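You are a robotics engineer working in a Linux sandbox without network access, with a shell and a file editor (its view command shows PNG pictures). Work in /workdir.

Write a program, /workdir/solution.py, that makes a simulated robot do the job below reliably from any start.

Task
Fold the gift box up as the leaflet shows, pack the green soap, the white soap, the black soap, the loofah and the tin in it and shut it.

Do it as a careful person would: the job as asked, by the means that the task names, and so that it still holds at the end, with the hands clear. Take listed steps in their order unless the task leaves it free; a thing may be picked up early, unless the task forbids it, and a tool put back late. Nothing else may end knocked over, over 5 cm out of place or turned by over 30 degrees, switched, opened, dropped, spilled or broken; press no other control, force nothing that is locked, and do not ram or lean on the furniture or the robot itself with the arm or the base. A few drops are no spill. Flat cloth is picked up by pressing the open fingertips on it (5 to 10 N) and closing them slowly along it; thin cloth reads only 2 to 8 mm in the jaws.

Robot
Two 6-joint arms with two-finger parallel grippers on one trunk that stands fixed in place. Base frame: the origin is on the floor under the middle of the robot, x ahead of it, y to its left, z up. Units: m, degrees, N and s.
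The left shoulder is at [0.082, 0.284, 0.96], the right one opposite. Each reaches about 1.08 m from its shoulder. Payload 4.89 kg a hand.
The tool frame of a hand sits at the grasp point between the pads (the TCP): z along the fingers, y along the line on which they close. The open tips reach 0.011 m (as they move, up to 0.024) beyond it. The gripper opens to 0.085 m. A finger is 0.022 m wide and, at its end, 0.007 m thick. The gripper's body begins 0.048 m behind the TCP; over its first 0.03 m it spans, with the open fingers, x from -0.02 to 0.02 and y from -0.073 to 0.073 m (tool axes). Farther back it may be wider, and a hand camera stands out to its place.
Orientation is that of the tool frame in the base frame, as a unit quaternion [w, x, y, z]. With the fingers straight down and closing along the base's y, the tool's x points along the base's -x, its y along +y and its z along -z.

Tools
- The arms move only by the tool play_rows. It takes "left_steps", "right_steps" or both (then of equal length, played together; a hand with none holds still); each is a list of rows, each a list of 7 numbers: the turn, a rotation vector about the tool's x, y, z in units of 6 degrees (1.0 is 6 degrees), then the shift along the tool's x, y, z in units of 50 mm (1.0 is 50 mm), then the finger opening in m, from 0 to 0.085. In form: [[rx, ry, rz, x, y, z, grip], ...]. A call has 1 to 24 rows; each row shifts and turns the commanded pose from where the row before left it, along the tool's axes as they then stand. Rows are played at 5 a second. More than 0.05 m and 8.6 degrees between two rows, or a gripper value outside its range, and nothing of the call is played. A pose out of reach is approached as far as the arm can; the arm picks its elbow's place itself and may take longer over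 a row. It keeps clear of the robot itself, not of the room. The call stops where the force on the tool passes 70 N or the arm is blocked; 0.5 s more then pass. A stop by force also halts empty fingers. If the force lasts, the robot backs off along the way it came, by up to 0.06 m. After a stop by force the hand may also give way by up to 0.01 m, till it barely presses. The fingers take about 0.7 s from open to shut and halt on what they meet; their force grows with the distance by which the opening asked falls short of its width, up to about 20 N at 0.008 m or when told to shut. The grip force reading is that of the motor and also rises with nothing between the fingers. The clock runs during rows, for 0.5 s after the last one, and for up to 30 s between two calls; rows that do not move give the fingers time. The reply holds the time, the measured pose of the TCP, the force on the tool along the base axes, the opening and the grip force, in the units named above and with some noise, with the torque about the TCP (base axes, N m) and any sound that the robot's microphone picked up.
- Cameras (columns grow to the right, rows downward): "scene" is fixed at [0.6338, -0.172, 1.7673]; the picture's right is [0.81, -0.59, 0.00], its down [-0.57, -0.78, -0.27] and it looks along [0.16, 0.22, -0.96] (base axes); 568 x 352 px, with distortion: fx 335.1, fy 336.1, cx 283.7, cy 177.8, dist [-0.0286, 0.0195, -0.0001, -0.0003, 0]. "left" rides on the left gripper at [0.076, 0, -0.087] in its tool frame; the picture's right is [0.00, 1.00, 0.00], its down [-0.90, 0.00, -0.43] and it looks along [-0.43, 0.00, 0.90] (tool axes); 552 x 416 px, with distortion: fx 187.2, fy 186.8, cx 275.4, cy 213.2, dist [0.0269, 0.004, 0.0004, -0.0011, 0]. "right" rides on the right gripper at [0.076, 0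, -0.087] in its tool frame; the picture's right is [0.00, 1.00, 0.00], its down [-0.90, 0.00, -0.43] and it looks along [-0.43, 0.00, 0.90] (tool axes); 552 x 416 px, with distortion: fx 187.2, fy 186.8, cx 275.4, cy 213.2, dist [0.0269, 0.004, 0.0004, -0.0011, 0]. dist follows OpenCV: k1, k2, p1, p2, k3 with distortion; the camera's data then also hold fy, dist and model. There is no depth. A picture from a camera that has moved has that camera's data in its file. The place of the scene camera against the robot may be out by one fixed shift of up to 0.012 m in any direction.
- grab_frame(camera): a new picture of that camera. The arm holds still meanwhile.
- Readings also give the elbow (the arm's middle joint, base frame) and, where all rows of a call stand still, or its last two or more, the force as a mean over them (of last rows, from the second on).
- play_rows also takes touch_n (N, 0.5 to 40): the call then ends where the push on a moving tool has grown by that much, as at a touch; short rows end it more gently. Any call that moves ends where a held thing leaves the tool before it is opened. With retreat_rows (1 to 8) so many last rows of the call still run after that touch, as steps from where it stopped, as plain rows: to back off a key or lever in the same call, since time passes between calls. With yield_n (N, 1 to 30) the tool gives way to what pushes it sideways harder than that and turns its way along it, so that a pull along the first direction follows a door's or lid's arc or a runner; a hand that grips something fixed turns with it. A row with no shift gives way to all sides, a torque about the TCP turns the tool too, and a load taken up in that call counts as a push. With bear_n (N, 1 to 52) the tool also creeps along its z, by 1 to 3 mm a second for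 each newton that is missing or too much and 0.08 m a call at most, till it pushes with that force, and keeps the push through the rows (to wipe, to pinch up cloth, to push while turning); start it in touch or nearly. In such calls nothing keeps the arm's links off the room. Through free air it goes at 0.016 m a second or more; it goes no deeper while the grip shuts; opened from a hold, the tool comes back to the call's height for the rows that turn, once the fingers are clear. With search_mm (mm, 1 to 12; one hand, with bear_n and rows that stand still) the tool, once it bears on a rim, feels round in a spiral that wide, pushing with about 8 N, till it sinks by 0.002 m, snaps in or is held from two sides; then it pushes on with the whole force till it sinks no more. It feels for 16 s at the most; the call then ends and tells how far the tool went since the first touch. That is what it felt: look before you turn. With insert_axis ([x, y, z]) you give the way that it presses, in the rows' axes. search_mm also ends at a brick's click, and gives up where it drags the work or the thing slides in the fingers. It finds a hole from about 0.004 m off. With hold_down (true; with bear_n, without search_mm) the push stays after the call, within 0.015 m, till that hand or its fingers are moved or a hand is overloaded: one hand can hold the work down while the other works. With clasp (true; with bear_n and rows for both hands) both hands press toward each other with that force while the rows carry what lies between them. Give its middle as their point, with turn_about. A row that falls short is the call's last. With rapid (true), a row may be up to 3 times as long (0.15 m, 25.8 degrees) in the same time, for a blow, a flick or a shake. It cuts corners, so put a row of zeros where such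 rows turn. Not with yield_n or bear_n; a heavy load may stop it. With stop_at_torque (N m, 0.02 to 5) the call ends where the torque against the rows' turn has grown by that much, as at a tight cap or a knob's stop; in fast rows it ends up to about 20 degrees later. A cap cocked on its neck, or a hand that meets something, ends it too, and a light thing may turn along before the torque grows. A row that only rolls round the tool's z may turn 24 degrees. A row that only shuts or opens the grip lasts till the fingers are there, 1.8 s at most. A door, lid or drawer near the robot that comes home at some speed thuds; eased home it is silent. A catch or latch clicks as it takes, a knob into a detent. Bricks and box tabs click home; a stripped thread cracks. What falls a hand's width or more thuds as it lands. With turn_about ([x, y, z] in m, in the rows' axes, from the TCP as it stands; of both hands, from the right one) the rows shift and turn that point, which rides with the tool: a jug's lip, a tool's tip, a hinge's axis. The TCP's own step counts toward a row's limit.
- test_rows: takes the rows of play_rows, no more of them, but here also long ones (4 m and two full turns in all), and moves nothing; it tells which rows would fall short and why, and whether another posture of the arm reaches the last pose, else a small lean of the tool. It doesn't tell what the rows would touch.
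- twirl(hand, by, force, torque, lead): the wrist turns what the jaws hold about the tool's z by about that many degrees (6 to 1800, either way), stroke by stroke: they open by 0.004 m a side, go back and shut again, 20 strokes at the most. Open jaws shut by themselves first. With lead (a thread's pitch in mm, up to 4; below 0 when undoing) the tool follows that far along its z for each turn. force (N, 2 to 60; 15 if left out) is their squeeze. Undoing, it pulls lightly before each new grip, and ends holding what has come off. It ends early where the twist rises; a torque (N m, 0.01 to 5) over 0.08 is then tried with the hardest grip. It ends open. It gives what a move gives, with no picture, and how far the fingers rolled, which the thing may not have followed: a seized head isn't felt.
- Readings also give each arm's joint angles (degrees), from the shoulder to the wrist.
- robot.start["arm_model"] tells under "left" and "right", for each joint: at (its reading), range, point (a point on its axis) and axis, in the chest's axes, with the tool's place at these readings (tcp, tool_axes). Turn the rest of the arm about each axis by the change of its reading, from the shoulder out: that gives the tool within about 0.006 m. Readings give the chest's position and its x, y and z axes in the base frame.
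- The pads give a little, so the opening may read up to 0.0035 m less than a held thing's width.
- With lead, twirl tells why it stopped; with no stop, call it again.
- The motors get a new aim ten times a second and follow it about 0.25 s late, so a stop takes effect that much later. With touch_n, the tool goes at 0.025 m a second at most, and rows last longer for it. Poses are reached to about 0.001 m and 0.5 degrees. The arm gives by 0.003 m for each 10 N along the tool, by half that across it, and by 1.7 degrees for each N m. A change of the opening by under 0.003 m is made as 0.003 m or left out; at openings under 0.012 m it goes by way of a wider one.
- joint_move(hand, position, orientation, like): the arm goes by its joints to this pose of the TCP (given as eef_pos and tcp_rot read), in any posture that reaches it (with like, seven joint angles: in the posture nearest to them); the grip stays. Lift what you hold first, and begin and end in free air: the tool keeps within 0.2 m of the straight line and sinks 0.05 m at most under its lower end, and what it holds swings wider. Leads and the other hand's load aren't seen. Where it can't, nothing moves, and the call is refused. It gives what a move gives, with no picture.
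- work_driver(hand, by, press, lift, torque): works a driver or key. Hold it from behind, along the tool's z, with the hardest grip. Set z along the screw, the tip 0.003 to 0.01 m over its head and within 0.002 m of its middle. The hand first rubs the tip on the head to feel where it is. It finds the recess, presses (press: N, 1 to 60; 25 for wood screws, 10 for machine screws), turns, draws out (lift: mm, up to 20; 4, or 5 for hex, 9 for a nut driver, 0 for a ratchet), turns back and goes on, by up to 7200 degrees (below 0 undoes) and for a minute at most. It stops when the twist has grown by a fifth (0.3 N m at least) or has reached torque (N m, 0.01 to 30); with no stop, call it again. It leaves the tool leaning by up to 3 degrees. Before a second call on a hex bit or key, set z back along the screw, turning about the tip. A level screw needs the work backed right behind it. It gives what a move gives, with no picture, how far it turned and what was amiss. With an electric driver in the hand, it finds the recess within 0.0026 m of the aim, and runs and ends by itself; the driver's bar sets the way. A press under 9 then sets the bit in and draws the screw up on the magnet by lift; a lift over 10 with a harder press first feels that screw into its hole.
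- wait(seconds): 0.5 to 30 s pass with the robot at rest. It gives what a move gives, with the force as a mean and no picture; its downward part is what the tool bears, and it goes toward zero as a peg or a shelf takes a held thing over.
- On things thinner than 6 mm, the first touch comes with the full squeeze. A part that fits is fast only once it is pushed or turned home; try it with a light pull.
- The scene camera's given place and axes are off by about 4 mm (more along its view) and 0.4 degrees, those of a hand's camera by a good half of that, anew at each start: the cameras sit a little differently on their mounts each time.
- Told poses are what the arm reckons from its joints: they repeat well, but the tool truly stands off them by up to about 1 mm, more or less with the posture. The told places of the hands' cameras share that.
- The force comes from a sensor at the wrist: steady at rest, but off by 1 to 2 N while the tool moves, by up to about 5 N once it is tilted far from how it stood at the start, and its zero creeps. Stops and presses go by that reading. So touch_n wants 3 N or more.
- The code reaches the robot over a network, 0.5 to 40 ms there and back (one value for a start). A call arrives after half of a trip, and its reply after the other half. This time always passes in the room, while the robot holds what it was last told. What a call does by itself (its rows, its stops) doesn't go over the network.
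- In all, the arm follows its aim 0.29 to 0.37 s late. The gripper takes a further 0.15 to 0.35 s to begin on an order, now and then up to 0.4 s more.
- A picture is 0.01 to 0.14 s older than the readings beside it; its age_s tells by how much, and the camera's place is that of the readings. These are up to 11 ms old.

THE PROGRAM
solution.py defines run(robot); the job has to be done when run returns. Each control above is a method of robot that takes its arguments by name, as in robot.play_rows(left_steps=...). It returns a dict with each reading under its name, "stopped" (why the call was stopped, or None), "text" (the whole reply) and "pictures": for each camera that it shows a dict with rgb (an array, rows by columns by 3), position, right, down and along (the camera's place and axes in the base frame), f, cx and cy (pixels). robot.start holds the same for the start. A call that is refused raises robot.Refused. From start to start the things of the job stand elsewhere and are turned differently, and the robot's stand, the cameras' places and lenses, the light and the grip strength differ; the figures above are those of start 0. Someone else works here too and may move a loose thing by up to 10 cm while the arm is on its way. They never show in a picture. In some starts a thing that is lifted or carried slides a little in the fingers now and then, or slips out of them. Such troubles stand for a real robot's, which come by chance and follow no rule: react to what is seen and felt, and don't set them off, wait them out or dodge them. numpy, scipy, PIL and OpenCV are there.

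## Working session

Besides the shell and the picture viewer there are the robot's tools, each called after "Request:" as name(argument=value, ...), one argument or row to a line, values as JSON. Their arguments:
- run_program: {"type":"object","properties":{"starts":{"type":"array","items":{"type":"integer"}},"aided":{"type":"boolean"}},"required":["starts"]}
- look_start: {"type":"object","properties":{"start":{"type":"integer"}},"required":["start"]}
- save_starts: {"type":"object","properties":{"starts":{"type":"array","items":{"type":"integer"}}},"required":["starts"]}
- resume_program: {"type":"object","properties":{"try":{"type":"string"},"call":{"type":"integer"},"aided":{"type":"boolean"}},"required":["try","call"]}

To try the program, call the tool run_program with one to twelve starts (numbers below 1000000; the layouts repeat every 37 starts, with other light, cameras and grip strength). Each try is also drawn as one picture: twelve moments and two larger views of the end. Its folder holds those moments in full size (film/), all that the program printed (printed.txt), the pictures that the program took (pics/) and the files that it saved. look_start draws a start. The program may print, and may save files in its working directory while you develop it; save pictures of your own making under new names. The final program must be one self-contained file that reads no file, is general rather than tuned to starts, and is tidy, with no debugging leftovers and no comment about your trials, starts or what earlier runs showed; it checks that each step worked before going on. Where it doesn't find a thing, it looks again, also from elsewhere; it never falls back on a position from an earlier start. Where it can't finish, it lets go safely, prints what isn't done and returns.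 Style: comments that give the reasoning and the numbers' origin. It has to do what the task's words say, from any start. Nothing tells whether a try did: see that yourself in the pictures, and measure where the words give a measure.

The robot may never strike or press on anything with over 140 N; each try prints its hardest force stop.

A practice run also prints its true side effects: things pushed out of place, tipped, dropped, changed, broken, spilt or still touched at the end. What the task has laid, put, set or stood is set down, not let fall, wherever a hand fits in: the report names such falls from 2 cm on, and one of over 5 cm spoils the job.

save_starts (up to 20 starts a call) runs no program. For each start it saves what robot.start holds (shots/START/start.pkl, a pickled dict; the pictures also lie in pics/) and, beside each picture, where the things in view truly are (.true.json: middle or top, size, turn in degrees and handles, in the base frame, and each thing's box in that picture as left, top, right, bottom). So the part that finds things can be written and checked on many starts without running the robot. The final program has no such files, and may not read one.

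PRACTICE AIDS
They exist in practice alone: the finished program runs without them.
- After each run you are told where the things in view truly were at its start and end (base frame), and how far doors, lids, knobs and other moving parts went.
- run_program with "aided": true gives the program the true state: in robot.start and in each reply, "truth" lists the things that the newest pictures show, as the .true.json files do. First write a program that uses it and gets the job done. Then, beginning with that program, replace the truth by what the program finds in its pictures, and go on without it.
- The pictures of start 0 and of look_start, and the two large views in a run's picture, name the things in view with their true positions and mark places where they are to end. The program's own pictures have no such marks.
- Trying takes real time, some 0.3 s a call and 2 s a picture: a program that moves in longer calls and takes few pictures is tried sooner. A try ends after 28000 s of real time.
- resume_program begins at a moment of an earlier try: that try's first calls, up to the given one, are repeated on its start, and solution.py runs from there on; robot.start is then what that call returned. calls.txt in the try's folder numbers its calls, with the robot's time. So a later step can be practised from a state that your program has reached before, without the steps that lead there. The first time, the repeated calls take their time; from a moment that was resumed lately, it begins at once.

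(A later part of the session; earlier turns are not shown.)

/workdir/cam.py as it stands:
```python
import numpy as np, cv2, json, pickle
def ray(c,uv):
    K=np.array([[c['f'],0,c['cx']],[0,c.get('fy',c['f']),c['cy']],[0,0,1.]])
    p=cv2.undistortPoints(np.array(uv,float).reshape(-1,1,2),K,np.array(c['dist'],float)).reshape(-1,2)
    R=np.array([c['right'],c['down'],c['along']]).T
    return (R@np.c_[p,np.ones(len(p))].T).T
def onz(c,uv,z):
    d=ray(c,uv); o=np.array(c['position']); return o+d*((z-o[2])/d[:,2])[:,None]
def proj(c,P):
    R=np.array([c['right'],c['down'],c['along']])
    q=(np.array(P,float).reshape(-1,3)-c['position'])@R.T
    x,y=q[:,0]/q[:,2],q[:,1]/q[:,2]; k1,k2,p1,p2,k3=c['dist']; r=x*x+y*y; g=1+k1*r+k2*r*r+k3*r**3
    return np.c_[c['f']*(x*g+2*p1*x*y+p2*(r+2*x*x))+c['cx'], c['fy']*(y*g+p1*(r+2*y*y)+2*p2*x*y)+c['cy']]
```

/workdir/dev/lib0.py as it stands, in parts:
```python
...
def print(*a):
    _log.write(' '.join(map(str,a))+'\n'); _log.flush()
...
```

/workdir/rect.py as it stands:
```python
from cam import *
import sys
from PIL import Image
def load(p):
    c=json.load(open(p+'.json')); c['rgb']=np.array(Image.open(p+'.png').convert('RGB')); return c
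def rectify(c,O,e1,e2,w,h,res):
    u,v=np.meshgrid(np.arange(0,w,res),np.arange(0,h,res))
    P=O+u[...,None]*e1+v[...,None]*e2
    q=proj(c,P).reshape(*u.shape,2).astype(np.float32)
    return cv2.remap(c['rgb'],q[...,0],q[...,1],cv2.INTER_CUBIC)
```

```bash
cd /workdir; ./L
```

```text
/workdir/runs/012_start0
   !! stopped in row 8 (left hand): touch
touch      t=6.7 l p=(60.4,50.6,6.1) e=(0.0,0.0,0.0) F=(-1.4,1.1,3.3) |  | box [0. 0. 2.] 175.0 0
dn         t=9.4 l p=(60.2,50.5,4.9) e=(2.5,0.4,20.6) F=(-3.9,3.0,36.3) |  | box [0. 0. 1.] 175.0 0
pad dn     t=13.7 r p=(-103.5,-20.3,3.1) e=(-0.3,-0.3,1.9) F=(-0.4,0.2,3.8) w=85.5 |  | box [0. 0. 1.] 175.0 0
pad in     t=15.2 r p=(-98.2,-19.7,2.9) e=(-1.9,0.3,1.3) F=(-7.2,-0.2,2.6) w=85.5 |  | box [0. 0. 1.] 175.0 0
pad up     t=16.0 r p=(-97.9,-20.1,5.0) e=(-1.8,-0.1,-1.2) F=(-6.3,0.3,-0.7) w=85.1 | RS=3 | box [ 0. -1.  1.] 175.0 0
pad up     t=16.8 r p=(-97.7,-20.1,8.3) e=(-1.9,-0.1,-1.0) F=(-5.8,-0.9,-1.7) w=85.1 | RS=7 | box [ 0. -1.  1.] 175.0 0
pad up     t=17.6 r p=(-97.0,-20.0,11.0) e=(-1.8,-0.0,-1.4) F=(-7.1,-0.9,-1.8) w=85.1 | RS=10 | box [ 0. -1.  1.] 175.0 0
pad up     t=18.7 r p=(-93.6,-20.0,19.0) e=(-0.1,-0.0,0.6) F=(-0.9,-0.5,-0.4) w=85.1 |  | box [ 0. -1.  1.] 175.0 0
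pad dn     t=21.6 r p=(-102.5,-20.1,3.0) e=(0.6,-0.1,1.8) F=(0.2,-0.4,2.8) w=85.5 |  | box [ 0. -1.  1.] 175.0 0
pad in     t=23.2 r p=(-97.9,-19.4,2.5) e=(-3.6,0.6,0.9) F=(-11.6,0.1,2.7) w=85.5 |  | box [ 0. -1.  1.] 175.0 0
pad up     t=24.0 r p=(-97.3,-20.3,4.9) e=(-3.2,-0.3,-1.4) F=(-9.7,-0.7,-0.8) w=85.5 | RS=3 | box [ 1. -1.  1.] 175.0 0
pad up     t=24.8 r p=(-96.6,-20.6,8.2) e=(-2.9,-0.6,-1.3) F=(-8.9,-1.0,-1.4) w=85.5 | RS=7 | box [ 1. -1.  1.] 175.0 0
pad up     t=25.7 r p=(-96.3,-20.6,10.5) e=(-3.1,-0.6,-2.1) F=(-9.1,-3.3,-1.1) w=85.5 | RS=10 | box [ 1. -1.  1.] 175.0 0
pad up     t=26.7 r p=(-94.3,-20.8,17.3) e=(-2.8,-0.8,-1.3) F=(-9.8,-1.5,-1.4) w=85.5 | RS=18 | box [ 1. -1.  1.] 175.0 0
pad up2    t=27.9 r p=(-83.2,-20.2,32.6) e=(0.4,-0.2,0.7) F=(-0.2,-0.6,0.2) w=85.1 | RS=5 | box [ 1. -1.  1.] 175.0 0
rel        t=28.8 r p=(-108.7,-19.6,28.6) e=(0.4,0.4,0.6) F=(-0.4,0.4,0.8) w=85.1 | RS=5 | box [ 1. -1.  1.] 175.0 0
flat       t=30.4 r p=(-78.5,-19.8,33.5) e=(0.6,0.2,0.5) F=(-0.0,0.1,0.1) w=85.1 | RS=5 | box [ 1. -1.  1.] 175.0 0
pad6 dn    t=34.1 r p=(-113.9,-20.0,3.0) e=(0.6,0.0,2.2) F=(-0.9,1.0,3.1) w=60.4 | RS=5 | box [ 1. -1.  1.] 175.0 0
pad6 in    t=35.5 r p=(-108.8,-20.0,2.6) e=(-1.0,0.0,1.1) F=(-4.5,-0.4,2.2) w=61.6 | RS=5 | box [ 1. -1.  1.] 175.0 0
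pad6 up    t=36.4 r p=(-108.7,-20.1,5.3) e=(-1.1,-0.1,-0.7) F=(-3.9,0.4,-1.0) w=61.2 | RS=8 | box [ 1. -1.  1.] 175.0 0
pad6 up    t=37.2 r p=(-108.2,-20.0,8.6) e=(-1.0,-0.0,-0.5) F=(-3.8,0.5,-1.5) w=61.2 | RS=12 | box [ 1. -1.  1.] 175.0 0
pad6 up    t=38.0 r p=(-107.7,-20.1,11.3) e=(-1.0,-0.1,-0.8) F=(-3.4,0.3,-2.2) w=60.8 | RS=16 | box [ 1. -1.  1.] 175.0 0
pad6 up    t=39.0 r p=(-106.1,-20.2,16.5) e=(-1.2,-0.2,-1.6) F=(-4.2,0.8,-3.1) w=60.8 | RS=23 | box [ 1. -1.  1.] 175.0 0
pad6 up2   t=40.3 r p=(-98.1,-20.3,30.8) e=(-1.0,-0.2,-1.0) F=(-3.2,0.2,-3.2) w=60.8 | RS=43 | box [ 1. -1.  1.] 175.0 0
rel        t=41.1 r p=(-119.8,-19.9,28.1) e=(0.7,0.1,0.3) F=(-1.0,0.2,0.3) w=60.4 | RS=17 | box [ 1. -1.  1.] 175.0 0
flat       t=42.7 r p=(-89.7,-20.5,33.4) e=(0.9,-0.5,0.6) F=(-0.9,0.0,0.0) w=60.4 | RS=13 | box [ 1. -1.  1.] 175.0 0
pad6 dn    t=45.6 r p=(-114.3,-20.4,2.8) e=(0.4,-0.4,2.0) F=(-0.8,-0.9,4.1) w=60.8 | RS=13 | box [ 1. -1.  1.] 175.0 0
pad6 in    t=47.2 r p=(-107.1,-19.9,2.5) e=(-1.3,0.1,1.0) F=(-4.8,-0.3,2.3) w=61.6 | RS=13 | box [ 1. -1.  1.] 175.0 0
pad6 up    t=48.1 r p=(-106.7,-20.2,5.5) e=(-1.1,-0.2,-0.5) F=(-3.9,-0.1,0.2) w=61.2 | RS=17 | box [ 1. -1.  1.] 175.0 0
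pad6 up    t=48.9 r p=(-105.8,-20.0,8.4) e=(-0.6,-0.0,-0.6) F=(-3.0,0.4,0.0) w=60.8 | RS=20 | box [ 1. -1.  1.] 175.0 0
pad6 up    t=49.7 r p=(-104.7,-19.9,11.7) e=(-0.1,0.1,-0.5) F=(-2.9,0.5,-1.2) w=60.8 | RS=25 | box [ 1. -1.  1.] 175.0 0
pad6 up    t=50.8 r p=(-102.6,-20.1,18.4) e=(0.3,-0.1,0.2) F=(-2.5,-0.0,-1.5) w=60.8 | RS=32 | box [ 1. -1.  1.] 175.0 0
pad6 up2   t=52.0 r p=(-95.7,-19.8,30.8) e=(-0.6,0.2,-1.0) F=(-3.6,0.6,-1.9) w=60.8 | RS=47 | box [ 1. -1.  1.] 175.0 0
rel        t=52.8 r p=(-119.5,-20.1,28.3) e=(1.0,-0.1,0.5) F=(-0.7,0.1,0.0) w=60.4 | RS=19 | box [ 1. -1.  1.] 175.0 0
flat       t=54.5 r p=(-90.1,-20.1,32.7) e=(0.5,-0.1,-0.1) F=(-0.9,-0.1,-0.9) w=60.4 | RS=14 | box [ 1. -1.  1.] 175.0 0
over dn    t=59.5 r p=(-155.0,-20.2,1.3) e=(0.2,-0.3,-0.6) F=(0.2,0.5,0.6) | RS=14 | box [ 1. -1.  1.] 175.0 0
over in    t=61.0 r p=(-151.3,-20.3,2.3) e=(-2.9,-0.4,-0.2) F=(-7.6,-0.3,1.5) | RS=15 | box [ 1. -1.  1.] 175.0 0
over up    t=61.8 r p=(-149.9,-20.4,6.6) e=(-1.7,-0.5,-0.5) F=(-4.5,0.1,0.5) | RS=21 | box [ 1. -1.  1.] 175.0 0
over up    t=62.6 r p=(-148.9,-20.5,10.0) e=(-0.9,-0.5,-0.2) F=(-3.0,-1.0,0.3) | RS=25 | box [ 1. -1.  1.] 175.0 0
over up    t=63.5 r p=(-147.8,-20.4,12.7) e=(-0.4,-0.4,-0.6) F=(-2.2,-0.0,-0.6) | RS=28 | box [ 1. -1.  1.] 175.0 0
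over up    t=64.5 r p=(-146.2,-20.1,19.3) e=(-0.5,-0.1,-0.0) F=(-2.7,0.3,-1.0) | RS=30 | box [ 1. -1.  1.] 175.0 0
over up2   t=65.7 r p=(-138.9,-20.1,32.6) e=(-1.0,-0.1,-0.3) F=(-3.9,0.4,-1.0) | RS=45 | box [ 1. -1.  1.] 175.0 0
rel        t=66.5 r p=(-161.5,-20.0,26.4) e=(-0.2,-0.0,-0.5) F=(0.3,1.0,0.3) | RS=20 | box [ 1. -1.  1.] 175.0 0
flat       t=68.2 r p=(-131.1,-20.4,31.0) e=(0.2,-0.4,-0.9) F=(0.3,1.1,-0.7) | RS=15 | box [ 1. -1.  1.] 175.0 0
over dn    t=71.0 r p=(-155.8,-20.0,1.7) e=(-0.5,-0.0,-0.3) F=(0.2,1.1,0.0) | RS=15 | box [ 1. -1.  1.] 175.0 0
over in    t=72.7 r p=(-150.7,-20.1,2.3) e=(-4.1,-0.1,-0.2) F=(-14.7,-0.9,4.5) | RS=16 | box [ 2. -2.  1.] 175.0 0
over up    t=73.5 r p=(-149.1,-20.3,6.8) e=(-2.7,-0.3,-0.3) F=(-9.5,-1.4,3.2) | RS=22 | box [ 2. -2.  1.] 175.0 0
over up    t=74.3 r p=(-148.2,-20.1,9.4) e=(-2.2,-0.1,-0.8) F=(-6.6,0.2,1.7) | RS=26 | box [ 2. -2.  1.] 175.0 0
over up    t=75.2 r p=(-146.9,-20.4,12.1) e=(-1.5,-0.4,-1.2) F=(-5.8,0.6,1.2) | RS=30 | box [ 2. -2.  1.] 175.0 0
over up    t=76.2 r p=(-144.3,-20.4,17.6) e=(-0.6,-0.3,-1.7) F=(-2.4,1.0,-1.2) | RS=36 | box [ 2. -2.  1.] 175.0 0
over up2   t=77.4 r p=(-137.0,-19.8,31.4) e=(-1.1,0.2,-1.5) F=(-4.2,1.4,-1.0) | RS=48 | box [ 2. -2.  1.] 175.0 0
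rel        t=78.3 r p=(-160.9,-20.2,26.2) e=(0.4,-0.3,-0.7) F=(0.2,0.6,0.3) | RS=21 | box [ 2. -2.  1.] 175.0 0
flat       t=79.9 r p=(-131.5,-20.0,30.9) e=(-0.3,-0.1,-1.0) F=(0.4,0.1,-0.1) | RS=16 | box [ 2. -2.  1.] 175.0 0
```

```bash
cd /workdir; python3 -c "
from rect import *
from PIL import ImageDraw
res=.005
W=Image.new('RGB',(200*8,130*5))
for s in range(37):
    c=load(f'shots/{s}/pics/000_scene')
    im=Image.fromarray(rectify(c,np.array([1.2,.5,.74]),np.array([0,-1,0]),np.array([-1,0,0]),1.0,.65,res))
    d=ImageDraw.Draw(im)
    d.line([0,(1.2-.635)/res,200,(1.2-.635)/res],fill='red'); d.line([(.5-.15)/res,0,(.5-.15)/res,130],fill='blue');d.line([0,(1.2-.95)/res,200,(1.2-.95)/res],fill='blue')
    d.text((2,2),str(s),fill='yellow')
    W.paste(im,(200*(s%8),130*(s//8)))
W.save('pics/a.png')
"
```

```text
(no output)
```

View /workdir/pics/a.png

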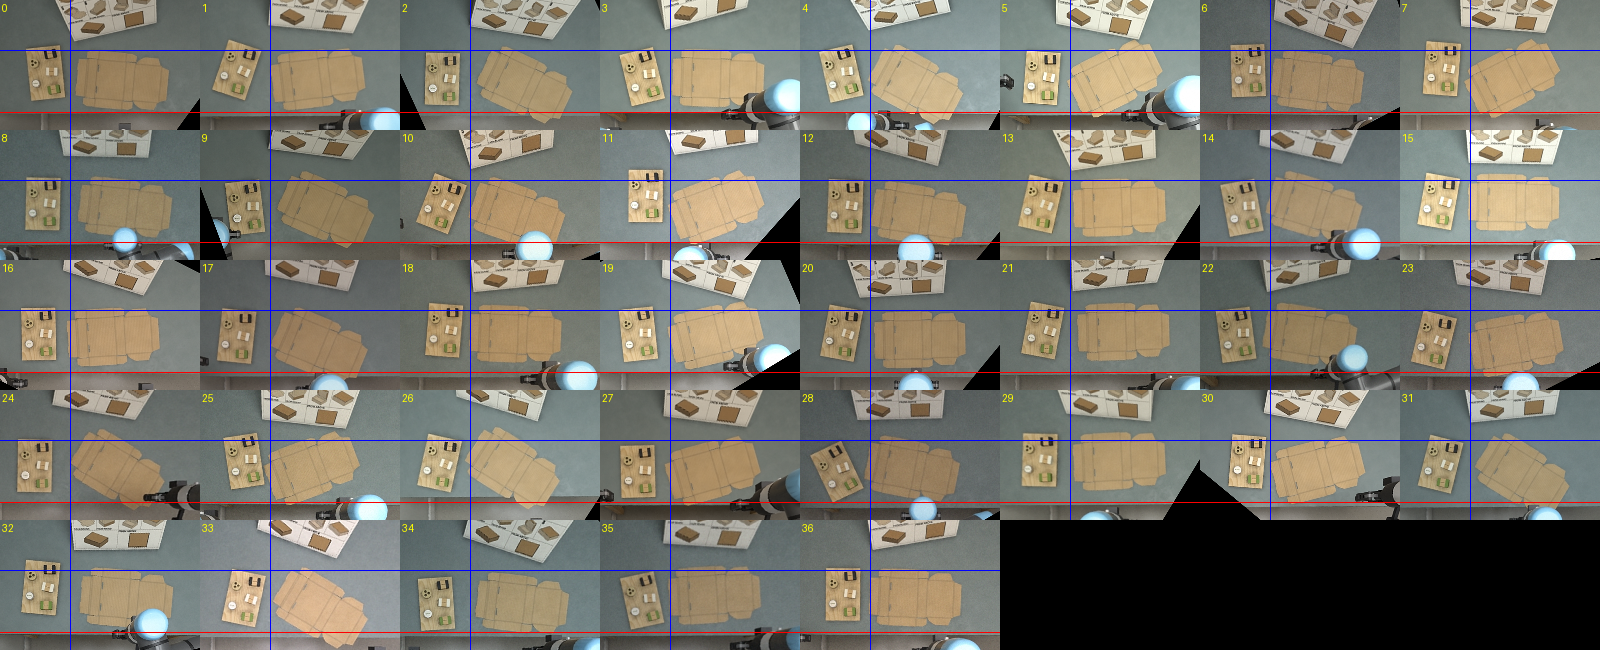

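```bash
cd /workdir && ls && cat dev/lib0.py && cat dev/e1.py && cat L
```

```text
L
cam.py
dev
pics
rect.py
runs
shots
solution.py
start0
tab.py
import numpy as np, json, time
from scipy.spatial.transform import Rotation as Rot
np.set_printoptions(suppress=True,precision=4,linewidth=200)
_log=open('log.txt','w')
def print(*a):
    _log.write(' '.join(map(str,a))+'\n'); _log.flush()
def quatR(q): return Rot.from_quat([q[1],q[2],q[3],q[0]]).as_matrix()
DOWN=np.array([[-1,0,0],[0,1,0],[0,0,-1.]])
def Rz(a): return Rot.from_euler('z',a,degrees=True).as_matrix()
def Ry(a): return Rot.from_euler('y',a,degrees=True).as_matrix()
def Rx(a): return Rot.from_euler('x',a,degrees=True).as_matrix()
def tipz(w):
    c=(w/2-.0057)/.0575
    return .011+.0575*np.sqrt(1-c*c)-.044
def fm(v): return '('+','.join('%.1f'%x for x in v)+')'
class Rig:
    def __init__(s,robot):
        s.r=robot; s.last=dict(robot.start)
        s.g={h:(.085 if s.last[h+'_grip_width']>.08 else 0. if s.last[h+'_grip_width']<.002 else s.last[h+'_grip_width']) for h in('left','right')}
        s.cmd={h:s.pose(h) for h in s.g}; s.T={}; s.note(robot.start)
    def note(s,o):
        s.last.update(o)
        for t in o.get('truth',[]): s.T[t['name'].replace('gift box ','')]=t
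        s.seen=[t['name'].replace('gift box ','') for t in o.get('truth',[])]
        return o
    def pose(s,h): return np.array(s.last[h+'_eef_pos']),quatR(s.last[h+'_tcp_rot'])
    def force(s,h): return np.array(s.last[h+'_contact_force'])
    def sync(s,h): s.cmd[h]=s.pose(h)
    def play(s,ways,step=.04,turn=8,rest=0,**k):
        rows={h:[] for h in ways}
        for i in range(max(map(len,ways.values()))):
            seg={}; n=1
            for h,w in ways.items():
                p,R,g=w[min(i,len(w)-1)]; p0,R0=s.cmd[h]
                rv=Rot.from_matrix(R0.T@R).as_rotvec(); seg[h]=(p0,R0,np.array(p,float),rv,s.g[h],s.g[h] if g is None else g)
                n=int(max(n,np.ceil(np.linalg.norm(p-p0)/step-1e-6),np.ceil(np.degrees(np.linalg.norm(rv))/turn-1e-6)))
            for h,(p0,R0,p,rv,g0,g) in seg.items():
                for j in range(n):
                    Rj=R0@Rot.from_rotvec(rv*j/n).as_matrix()
                    rows[h].append([*(np.degrees(rv)/6/n),*(Rj.T@(p-p0)/n/.05),g])
                s.cmd[h]=(p,R0@Rot.from_rotvec(rv).as_matrix()); s.g[h]=g
        for h in rows: rows[h]+=[[0]*6+[s.g[h]]]*rest
        N=len(next(iter(rows.values())))
        for i in range(0,N,24):
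            o=s.note(s.r.play_rows(**{h+'_steps':[[float(x) for x in r] for r in rr[i:i+24]] for h,rr in rows.items()},**k))
            ex=[l for l in o['text'].split('\n') if not l.startswith(('time_s','left_','right_','chest','left joints','right joints'))]
            if ex: print('   !!',' '.join(ex).replace("the force on the tool changed by as much as was asked; the commanded pose now lies on the row's line, as far along as the tool got",'touch')[:300])
            if o['stopped']:
                for h in rows: s.sync(h)
                break
        if 'bear_n' in k or 'yield_n' in k:
            for h in rows: s.sync(h)
        return o
    def move(s,h,p,R=None,g=None,**k):
        return s.play({h:[(np.array(p,float),s.cmd[h][1] if R is None else R,g)]},**k)
    def shift(s,h,d,**k): return s.move(h,s.cmd[h][0]+np.array(d),**k)
    def grab(s,c): return s.note(s.r.grab_frame(camera=c))
    def wait(s,t): return s.note(s.r.wait(seconds=t))
    def angles(s):
        ab=lambda n:''.join(w[0] for w in n.split()).upper() if n!='lid' else 'LID'
        return ' '.join('%s=%.0f'%(ab(n),s.T[n]['now']) for n in sorted(s.seen) if abs(s.T[n].get('now',0))>.6)
    def show(s,tag,*hs):
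        out='%-10s t=%.1f'%(tag,s.last['time_s'])
        for h in hs:
            p,R=s.pose(h)
            out+=' %s p=%s e=%s F=%s'%(h[0],fm(s.tipbox(h)),fm(s.Rb.T@(p-s.cmd[h][0])*1000),fm(s.Rb.T@s.force(h)))+(' w=%.1f'%(s.last[h+'_grip_width']*1000) if s.last[h+'_grip_width']>.0005 else '')
        b=s.T.get('gift box')
        print(out,'|',s.angles(),'| box',np.round(s.Rb.T@(np.array(b['centre'])-s.C)*1000),b['yaw'],b['tilt'])
    def frame(s,C,a): s.C=np.array([C[0],C[1],.740]); s.Rb=Rz(a)
    def trueframe(s):
        b=s.T['gift box']; a=b['yaw']-180
        if 'lid' in s.seen and abs(s.T['back wall']['now'])<3:
            d=np.array(b['centre'])-s.T['lid']['centre']; a=np.degrees(np.arctan2(-d[0],d[1]))
        s.frame(b['centre'],a)
    def tipbox(s,h):
        p,R=s.pose(h); return s.Rb.T@(p+R[:,2]*tipz(s.last[h+'_grip_width'])-s.C)*1000
    def at(s,q,R,g=0.,off=(0,0,0)):
        "pose that puts the tool point (tip + off, mm) at q (box mm); R in the box frame"
        Rw=s.Rb@R
        return (s.C+s.Rb@np.array(q,float)/1000-Rw@(np.array(off)/1000+[0,0,tipz(g)]),Rw,g)
    def go(s,h,*ws,**k): return s.play({h:list(ws)},**k)
def run(robot):
    t0=time.time()
    b=Rig(robot); b.trueframe()
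    RL=Rx(-20)@Ry(-15)@DOWN
    RR=Ry(-4)@Rz(-90)@DOWN
    b.play({'left':[b.at([60,50,120],RL),b.at([60,50,20],RL)],'right':[b.at([-120,-20,120],RR,.06),b.at([-120,-20,30],RR,.06)]},rest=4)
    b.sync('left'); b.sync('right')
    b.grab('scene'); b.grab('right')
    o=b.go('left',b.at([60,50,-5],RL),touch_n=3,step=.003); b.show('touch','left')
    b.shift('left',[-.003,0,-.022],rest=2,step=.003); b.show('dn','left')
    V=[('pad',Ry(-4)@Rz(-90)@DOWN,.085,(0,-42.5,0),0),('pad6',Ry(-5)@Rz(-90)@DOWN,.06,(0,-30,0),0),('over',Ry(10)@DOWN,0.,(-11,0,0),2)]
    for name,R,g,off,z0 in V:
        for inter in (3.,5.):
            u0=-141.6+(b.Rb.T@(np.array(b.T['gift box']['centre'])-b.C))[0]*1000
            P=lambda u,z:b.at([u,-20,z],R,g,off)
            b.go('right',P(u0-15,30)); b.go('right',P(u0-4,8),P(u0-4,z0-2),step=.005); b.show(name+' dn','right')
            b.go('right',P(u0+inter,z0-1.5),step=.002); b.show(name+' in','right')
            for aa in ([4],[8],[12],[16,20]):
                b.go('right',*[P(u0+inter+45*(1-np.cos(r)),z0+45*np.sin(r)) for r in np.radians(aa)]); b.show(name+' up','right')
                if b.T['right side']['now']<aa[0]/4: break
            if b.T['right side']['now']>6:
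                b.go('right',*[P(u0+inter+45*(1-np.cos(r)),z0+45*np.sin(r)) for r in np.radians([27,34,40])]); b.show(name+' up2','right')
                b.go('right',P(u0-10,25)); b.show('rel','right')
                if b.T['right side']['now']>3:
                    b.go('right',P(u0-10,45),P(u0+20,45),P(u0+20,3),P(u0+20,30)); b.show('flat','right')
#!/bin/bash
d=$(ls -d /workdir/runs/* | tail -${1:-1} | head -1); echo $d; cat $d/log.txt; tail -5 $d/printed.txt
```

```bash
cd /workdir && cat cam.py rect.py && ls runs* 2>/dev/null | head -30; ls start0/pics; cat shots/0/pics/000_scene.true.json | head -c 5000
```

```text
import numpy as np, cv2, json, pickle
def ray(c,uv):
    K=np.array([[c['f'],0,c['cx']],[0,c.get('fy',c['f']),c['cy']],[0,0,1.]])
    p=cv2.undistortPoints(np.array(uv,float).reshape(-1,1,2),K,np.array(c['dist'],float)).reshape(-1,2)
    R=np.array([c['right'],c['down'],c['along']]).T
    return (R@np.c_[p,np.ones(len(p))].T).T
def onz(c,uv,z):
    d=ray(c,uv); o=np.array(c['position']); return o+d*((z-o[2])/d[:,2])[:,None]
def proj(c,P):
    R=np.array([c['right'],c['down'],c['along']])
    q=(np.array(P,float).reshape(-1,3)-c['position'])@R.T
    x,y=q[:,0]/q[:,2],q[:,1]/q[:,2]; k1,k2,p1,p2,k3=c['dist']; r=x*x+y*y; g=1+k1*r+k2*r*r+k3*r**3
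    return np.c_[c['f']*(x*g+2*p1*x*y+p2*(r+2*x*x))+c['cx'], c['fy']*(y*g+p1*(r+2*y*y)+2*p2*x*y)+c['cy']]
from cam import *
import sys
from PIL import Image
def load(p):
    c=json.load(open(p+'.json')); c['rgb']=np.array(Image.open(p+'.png').convert('RGB')); return c
def rectify(c,O,e1,e2,w,h,res):
    u,v=np.meshgrid(np.arange(0,w,res),np.arange(0,h,res))
    P=O+u[...,None]*e1+v[...,None]*e2
    q=proj(c,P).reshape(*u.shape,2).astype(np.float32)
    return cv2.remap(c['rgb'],q[...,0],q[...,1],cv2.INTER_CUBIC)
003_start0
004_start0
005_start0
006_start0
007_start0
008_start0
009_start0
010_start0
011_start0
012_start0
000_left.json
000_left.png
000_right.json
000_right.png
000_scene.json
000_scene.png
{"time_s": 0.0, "things": [{"name": "gift box", "centre": [0.791, -0.045, 0.741], "size": [0.193, 0.143, 0.003], "yaw": 175.0, "tilt": 0, "foot_top_z": [0.74, 0.743], "box": [267, 172, 343, 242]}, {"name": "green soap", "centre": [0.744, 0.23, 0.758], "size": [0.056, 0.04, 0.018], "yaw": -80.0, "tilt": 0, "foot_top_z": [0.749, 0.767], "box": [232, 135, 252, 156]}, {"name": "gift box inside", "top": [0.791, -0.047, 0.743], "size": [0.166, 0.106], "yaw": 175.0}, {"name": "white soap", "centre": [0.831, 0.239, 0.758], "size": [0.056, 0.04, 0.018], "yaw": -91.0, "tilt": 0, "foot_top_z": [0.749, 0.767], "box": [253, 118, 271, 139]}, {"name": "black soap", "centre": [0.919, 0.248, 0.758], "size": [0.056, 0.04, 0.018], "yaw": -79.0, "tilt": 0, "foot_top_z": [0.749, 0.767], "box": [272, 103, 293, 122]}, {"name": "loofah", "centre": [0.873, 0.326, 0.758], "size": [0.046, 0.046, 0.019], "yaw": -84.0, "tilt": 0, "foot_top_z": [0.749, 0.768], "box": [250, 95, 264, 109]}, {"name": "tin", "centre": [0.773, 0.317, 0.758], "size": [0.039, 0.039, 0.018], "yaw": -84.0, "tilt": 0, "foot_top_z":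 [0.749, 0.767], "box": [228, 114, 241, 127]}, {"name": "gift box right back ear", "centre": [0.664, -0.127, 0.741], "handles": [[0.666, -0.147, 0.741]], "moves": "turns", "axis": [-1.0, 0.1, 0.0], "pivot": [0.665, -0.102, 0.741], "now": 0.0, "shut_open": [90.0, 0.0], "box": [277, 242, 298, 262]}, {"name": "gift box right lid wing", "centre": [0.665, -0.22, 0.741], "handles": [[0.652, -0.229, 0.741]], "moves": "turns", "axis": [0.1, 1.0, 0.0], "pivot": [0.682, -0.219, 0.741], "now": 0.0, "shut_open": [90.0, 0.0], "box": [296, 257, 321, 295]}, {"name": "gift box right side", "centre": [0.672, -0.034, 0.741], "moves": "turns", "axis": [0.1, 1.0, 0.0], "pivot": [0.695, -0.036, 0.741], "now": 0.0, "shut_open": [90.0, 0.0], "box": [254, 203, 289, 249]}, {"name": "goods board", "centre": [0.827, 0.277, 0.744], "size": [0.17, 0.26, 0.009], "yaw": -84.0, "tilt": 0, "foot_top_z": [0.74, 0.749], "box": [209, 82, 301, 166]}, {"name": "gift box back wall", "centre": [0.782, -0.139, 0.741], "moves": "turns", "axis": [-1.0, 0.1, 0.0], "pivot": [0.784, -0.117, 0.741], "now": -0.0, "shut_open": [90.0, 0.0], "box": [290, 210, 351, 255]}, {"name": "gift box right front ear", "centre": [0.682, 0.062, 0.741], "handles": [[0.688, 0.084, 0.741]], "moves": "turns", "axis": [1.0, -0.1, 0.0], "pivot": [0.678, 0.034, 0.741], "now": -0.0, "shut_open": [90.0, 0.0], "box": [249, 188, 266, 210]}, {"name": "gift box lid", "centre": [0.774, -0.228, 0.741], "moves": "turns", "axis": [-1.0, 0.1, 0.0], "pivot": [0.78, -0.161, 0.741], "now": 0.0, "shut_open": [90.0, 0.0], "box": [299, 223, 375, 295]}, {"name": "gift box lid flap", "centre": [0.766, -0.312, 0.741], "handles": [[0.765, -0.323, 0.741]], "moves": "turns", "axis": [-1.0, 0.1, 0.0], "pivot": [0.767, -0.294, 0.741], "now": 0.0, "shut_open": [90.0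, 0.0], "box": [324, 262, 378, 303]}]}
```

View /workdir/start0/pics/000_scene.png

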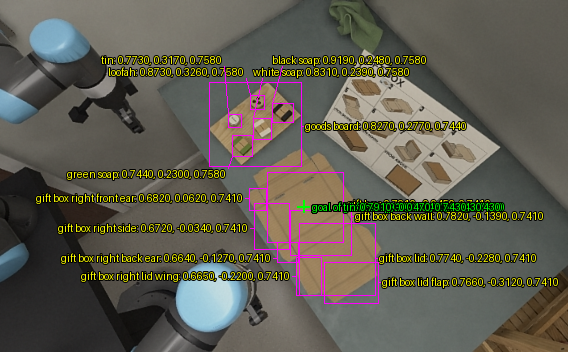

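```bash
cd /workdir && ls -la pics | head -50; ls runs/012_start0; ls runs/012_start0/pics | head
```

```text
total 6792
drwxr-xr-x 2 agent agent    4096 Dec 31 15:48 .
drwxr-xr-x 7 agent agent    4096 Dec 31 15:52 ..
-rw-r--r-- 1 agent agent 1479963 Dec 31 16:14 a.png
-rw-r--r-- 1 agent agent  947147 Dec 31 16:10 b.png
-rw-r--r-- 1 agent agent 3314769 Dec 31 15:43 m0.png
-rw-r--r-- 1 agent agent 1192545 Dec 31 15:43 s0.png
calls.txt
film
film.png
log.txt
pics
printed.txt
solution.py
000_left.json
000_left.png
000_right.json
000_right.png
000_scene.json
000_scene.png
002_scene.json
002_scene.png
003_right.json
003_right.png
```

```bash
cd /workdir && python3 -c "
from PIL import Image
for n in 'a b m0 s0'.split(): print(n, Image.open('pics/'+n+'.png').size)
"; for d in runs/*; do echo $d $(ls $d/pics/*.png | wc -l); done; cat runs/003_start0/calls.txt | head -30
```

```text
a (1600, 650)
b (1656, 416)
m0 (1704, 1408)
s0 (1704, 1056)
runs/003_start0 16
runs/004_start0 7
runs/005_start0 6
runs/006_start0 9
runs/007_start0 8
runs/008_start0 8
runs/009_start0 5
runs/010_start0 15
runs/011_start0 7
runs/012_start0 5
1 2.3 s play_rows
2 2.3 s grab_frame
3 3.9 s play_rows
4 3.9 s grab_frame
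5 5.3 s play_rows
6 5.3 s grab_frame
7 6.8 s play_rows
8 6.8 s grab_frame
9 8.4 s play_rows
10 10.8 s play_rows
11 10.8 s grab_frame
12 11.7 s play_rows
13 11.7 s grab_frame
14 12.5 s play_rows
15 12.5 s grab_frame
16 13.4 s play_rows
17 13.4 s grab_frame
18 14.2 s play_rows
19 14.3 s grab_frame
20 15.1 s play_rows
21 15.1 s grab_frame
22 15.9 s play_rows
23 16.0 s grab_frame
24 16.8 s play_rows
25 16.8 s grab_frame
26 17.7 s play_rows
27 17.7 s grab_frame
```

View /workdir/runs/012_start0/pics/003_right.png

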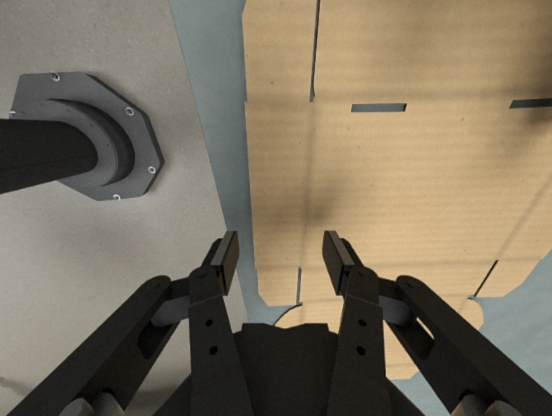

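```bash
cd /workdir && ls runs/003_start0/pics/*.png && python3 -c "
from PIL import Image
import glob
fs=sorted(glob.glob('runs/003_start0/pics/*.png'))[3:]
W=4; ims=[Image.open(f).resize((414,312)) for f in fs]
m=Image.new('RGB',(414*W,312*((len(ims)+W-1)//W)))
for i,im in enumerate(ims): m.paste(im,(414*(i%W),312*(i//W)))
m.save('pics/a.png')"
```

```text
runs/003_start0/pics/000_left.png
runs/003_start0/pics/000_right.png
runs/003_start0/pics/000_scene.png
runs/003_start0/pics/002_right.png
runs/003_start0/pics/004_right.png
runs/003_start0/pics/007_right.png
runs/003_start0/pics/009_right.png
runs/003_start0/pics/013_right.png
runs/003_start0/pics/015_right.png
runs/003_start0/pics/017_right.png
runs/003_start0/pics/019_right.png
runs/003_start0/pics/021_right.png
runs/003_start0/pics/023_right.png
runs/003_start0/pics/026_right.png
runs/003_start0/pics/028_right.png
runs/003_start0/pics/030_right.png
```

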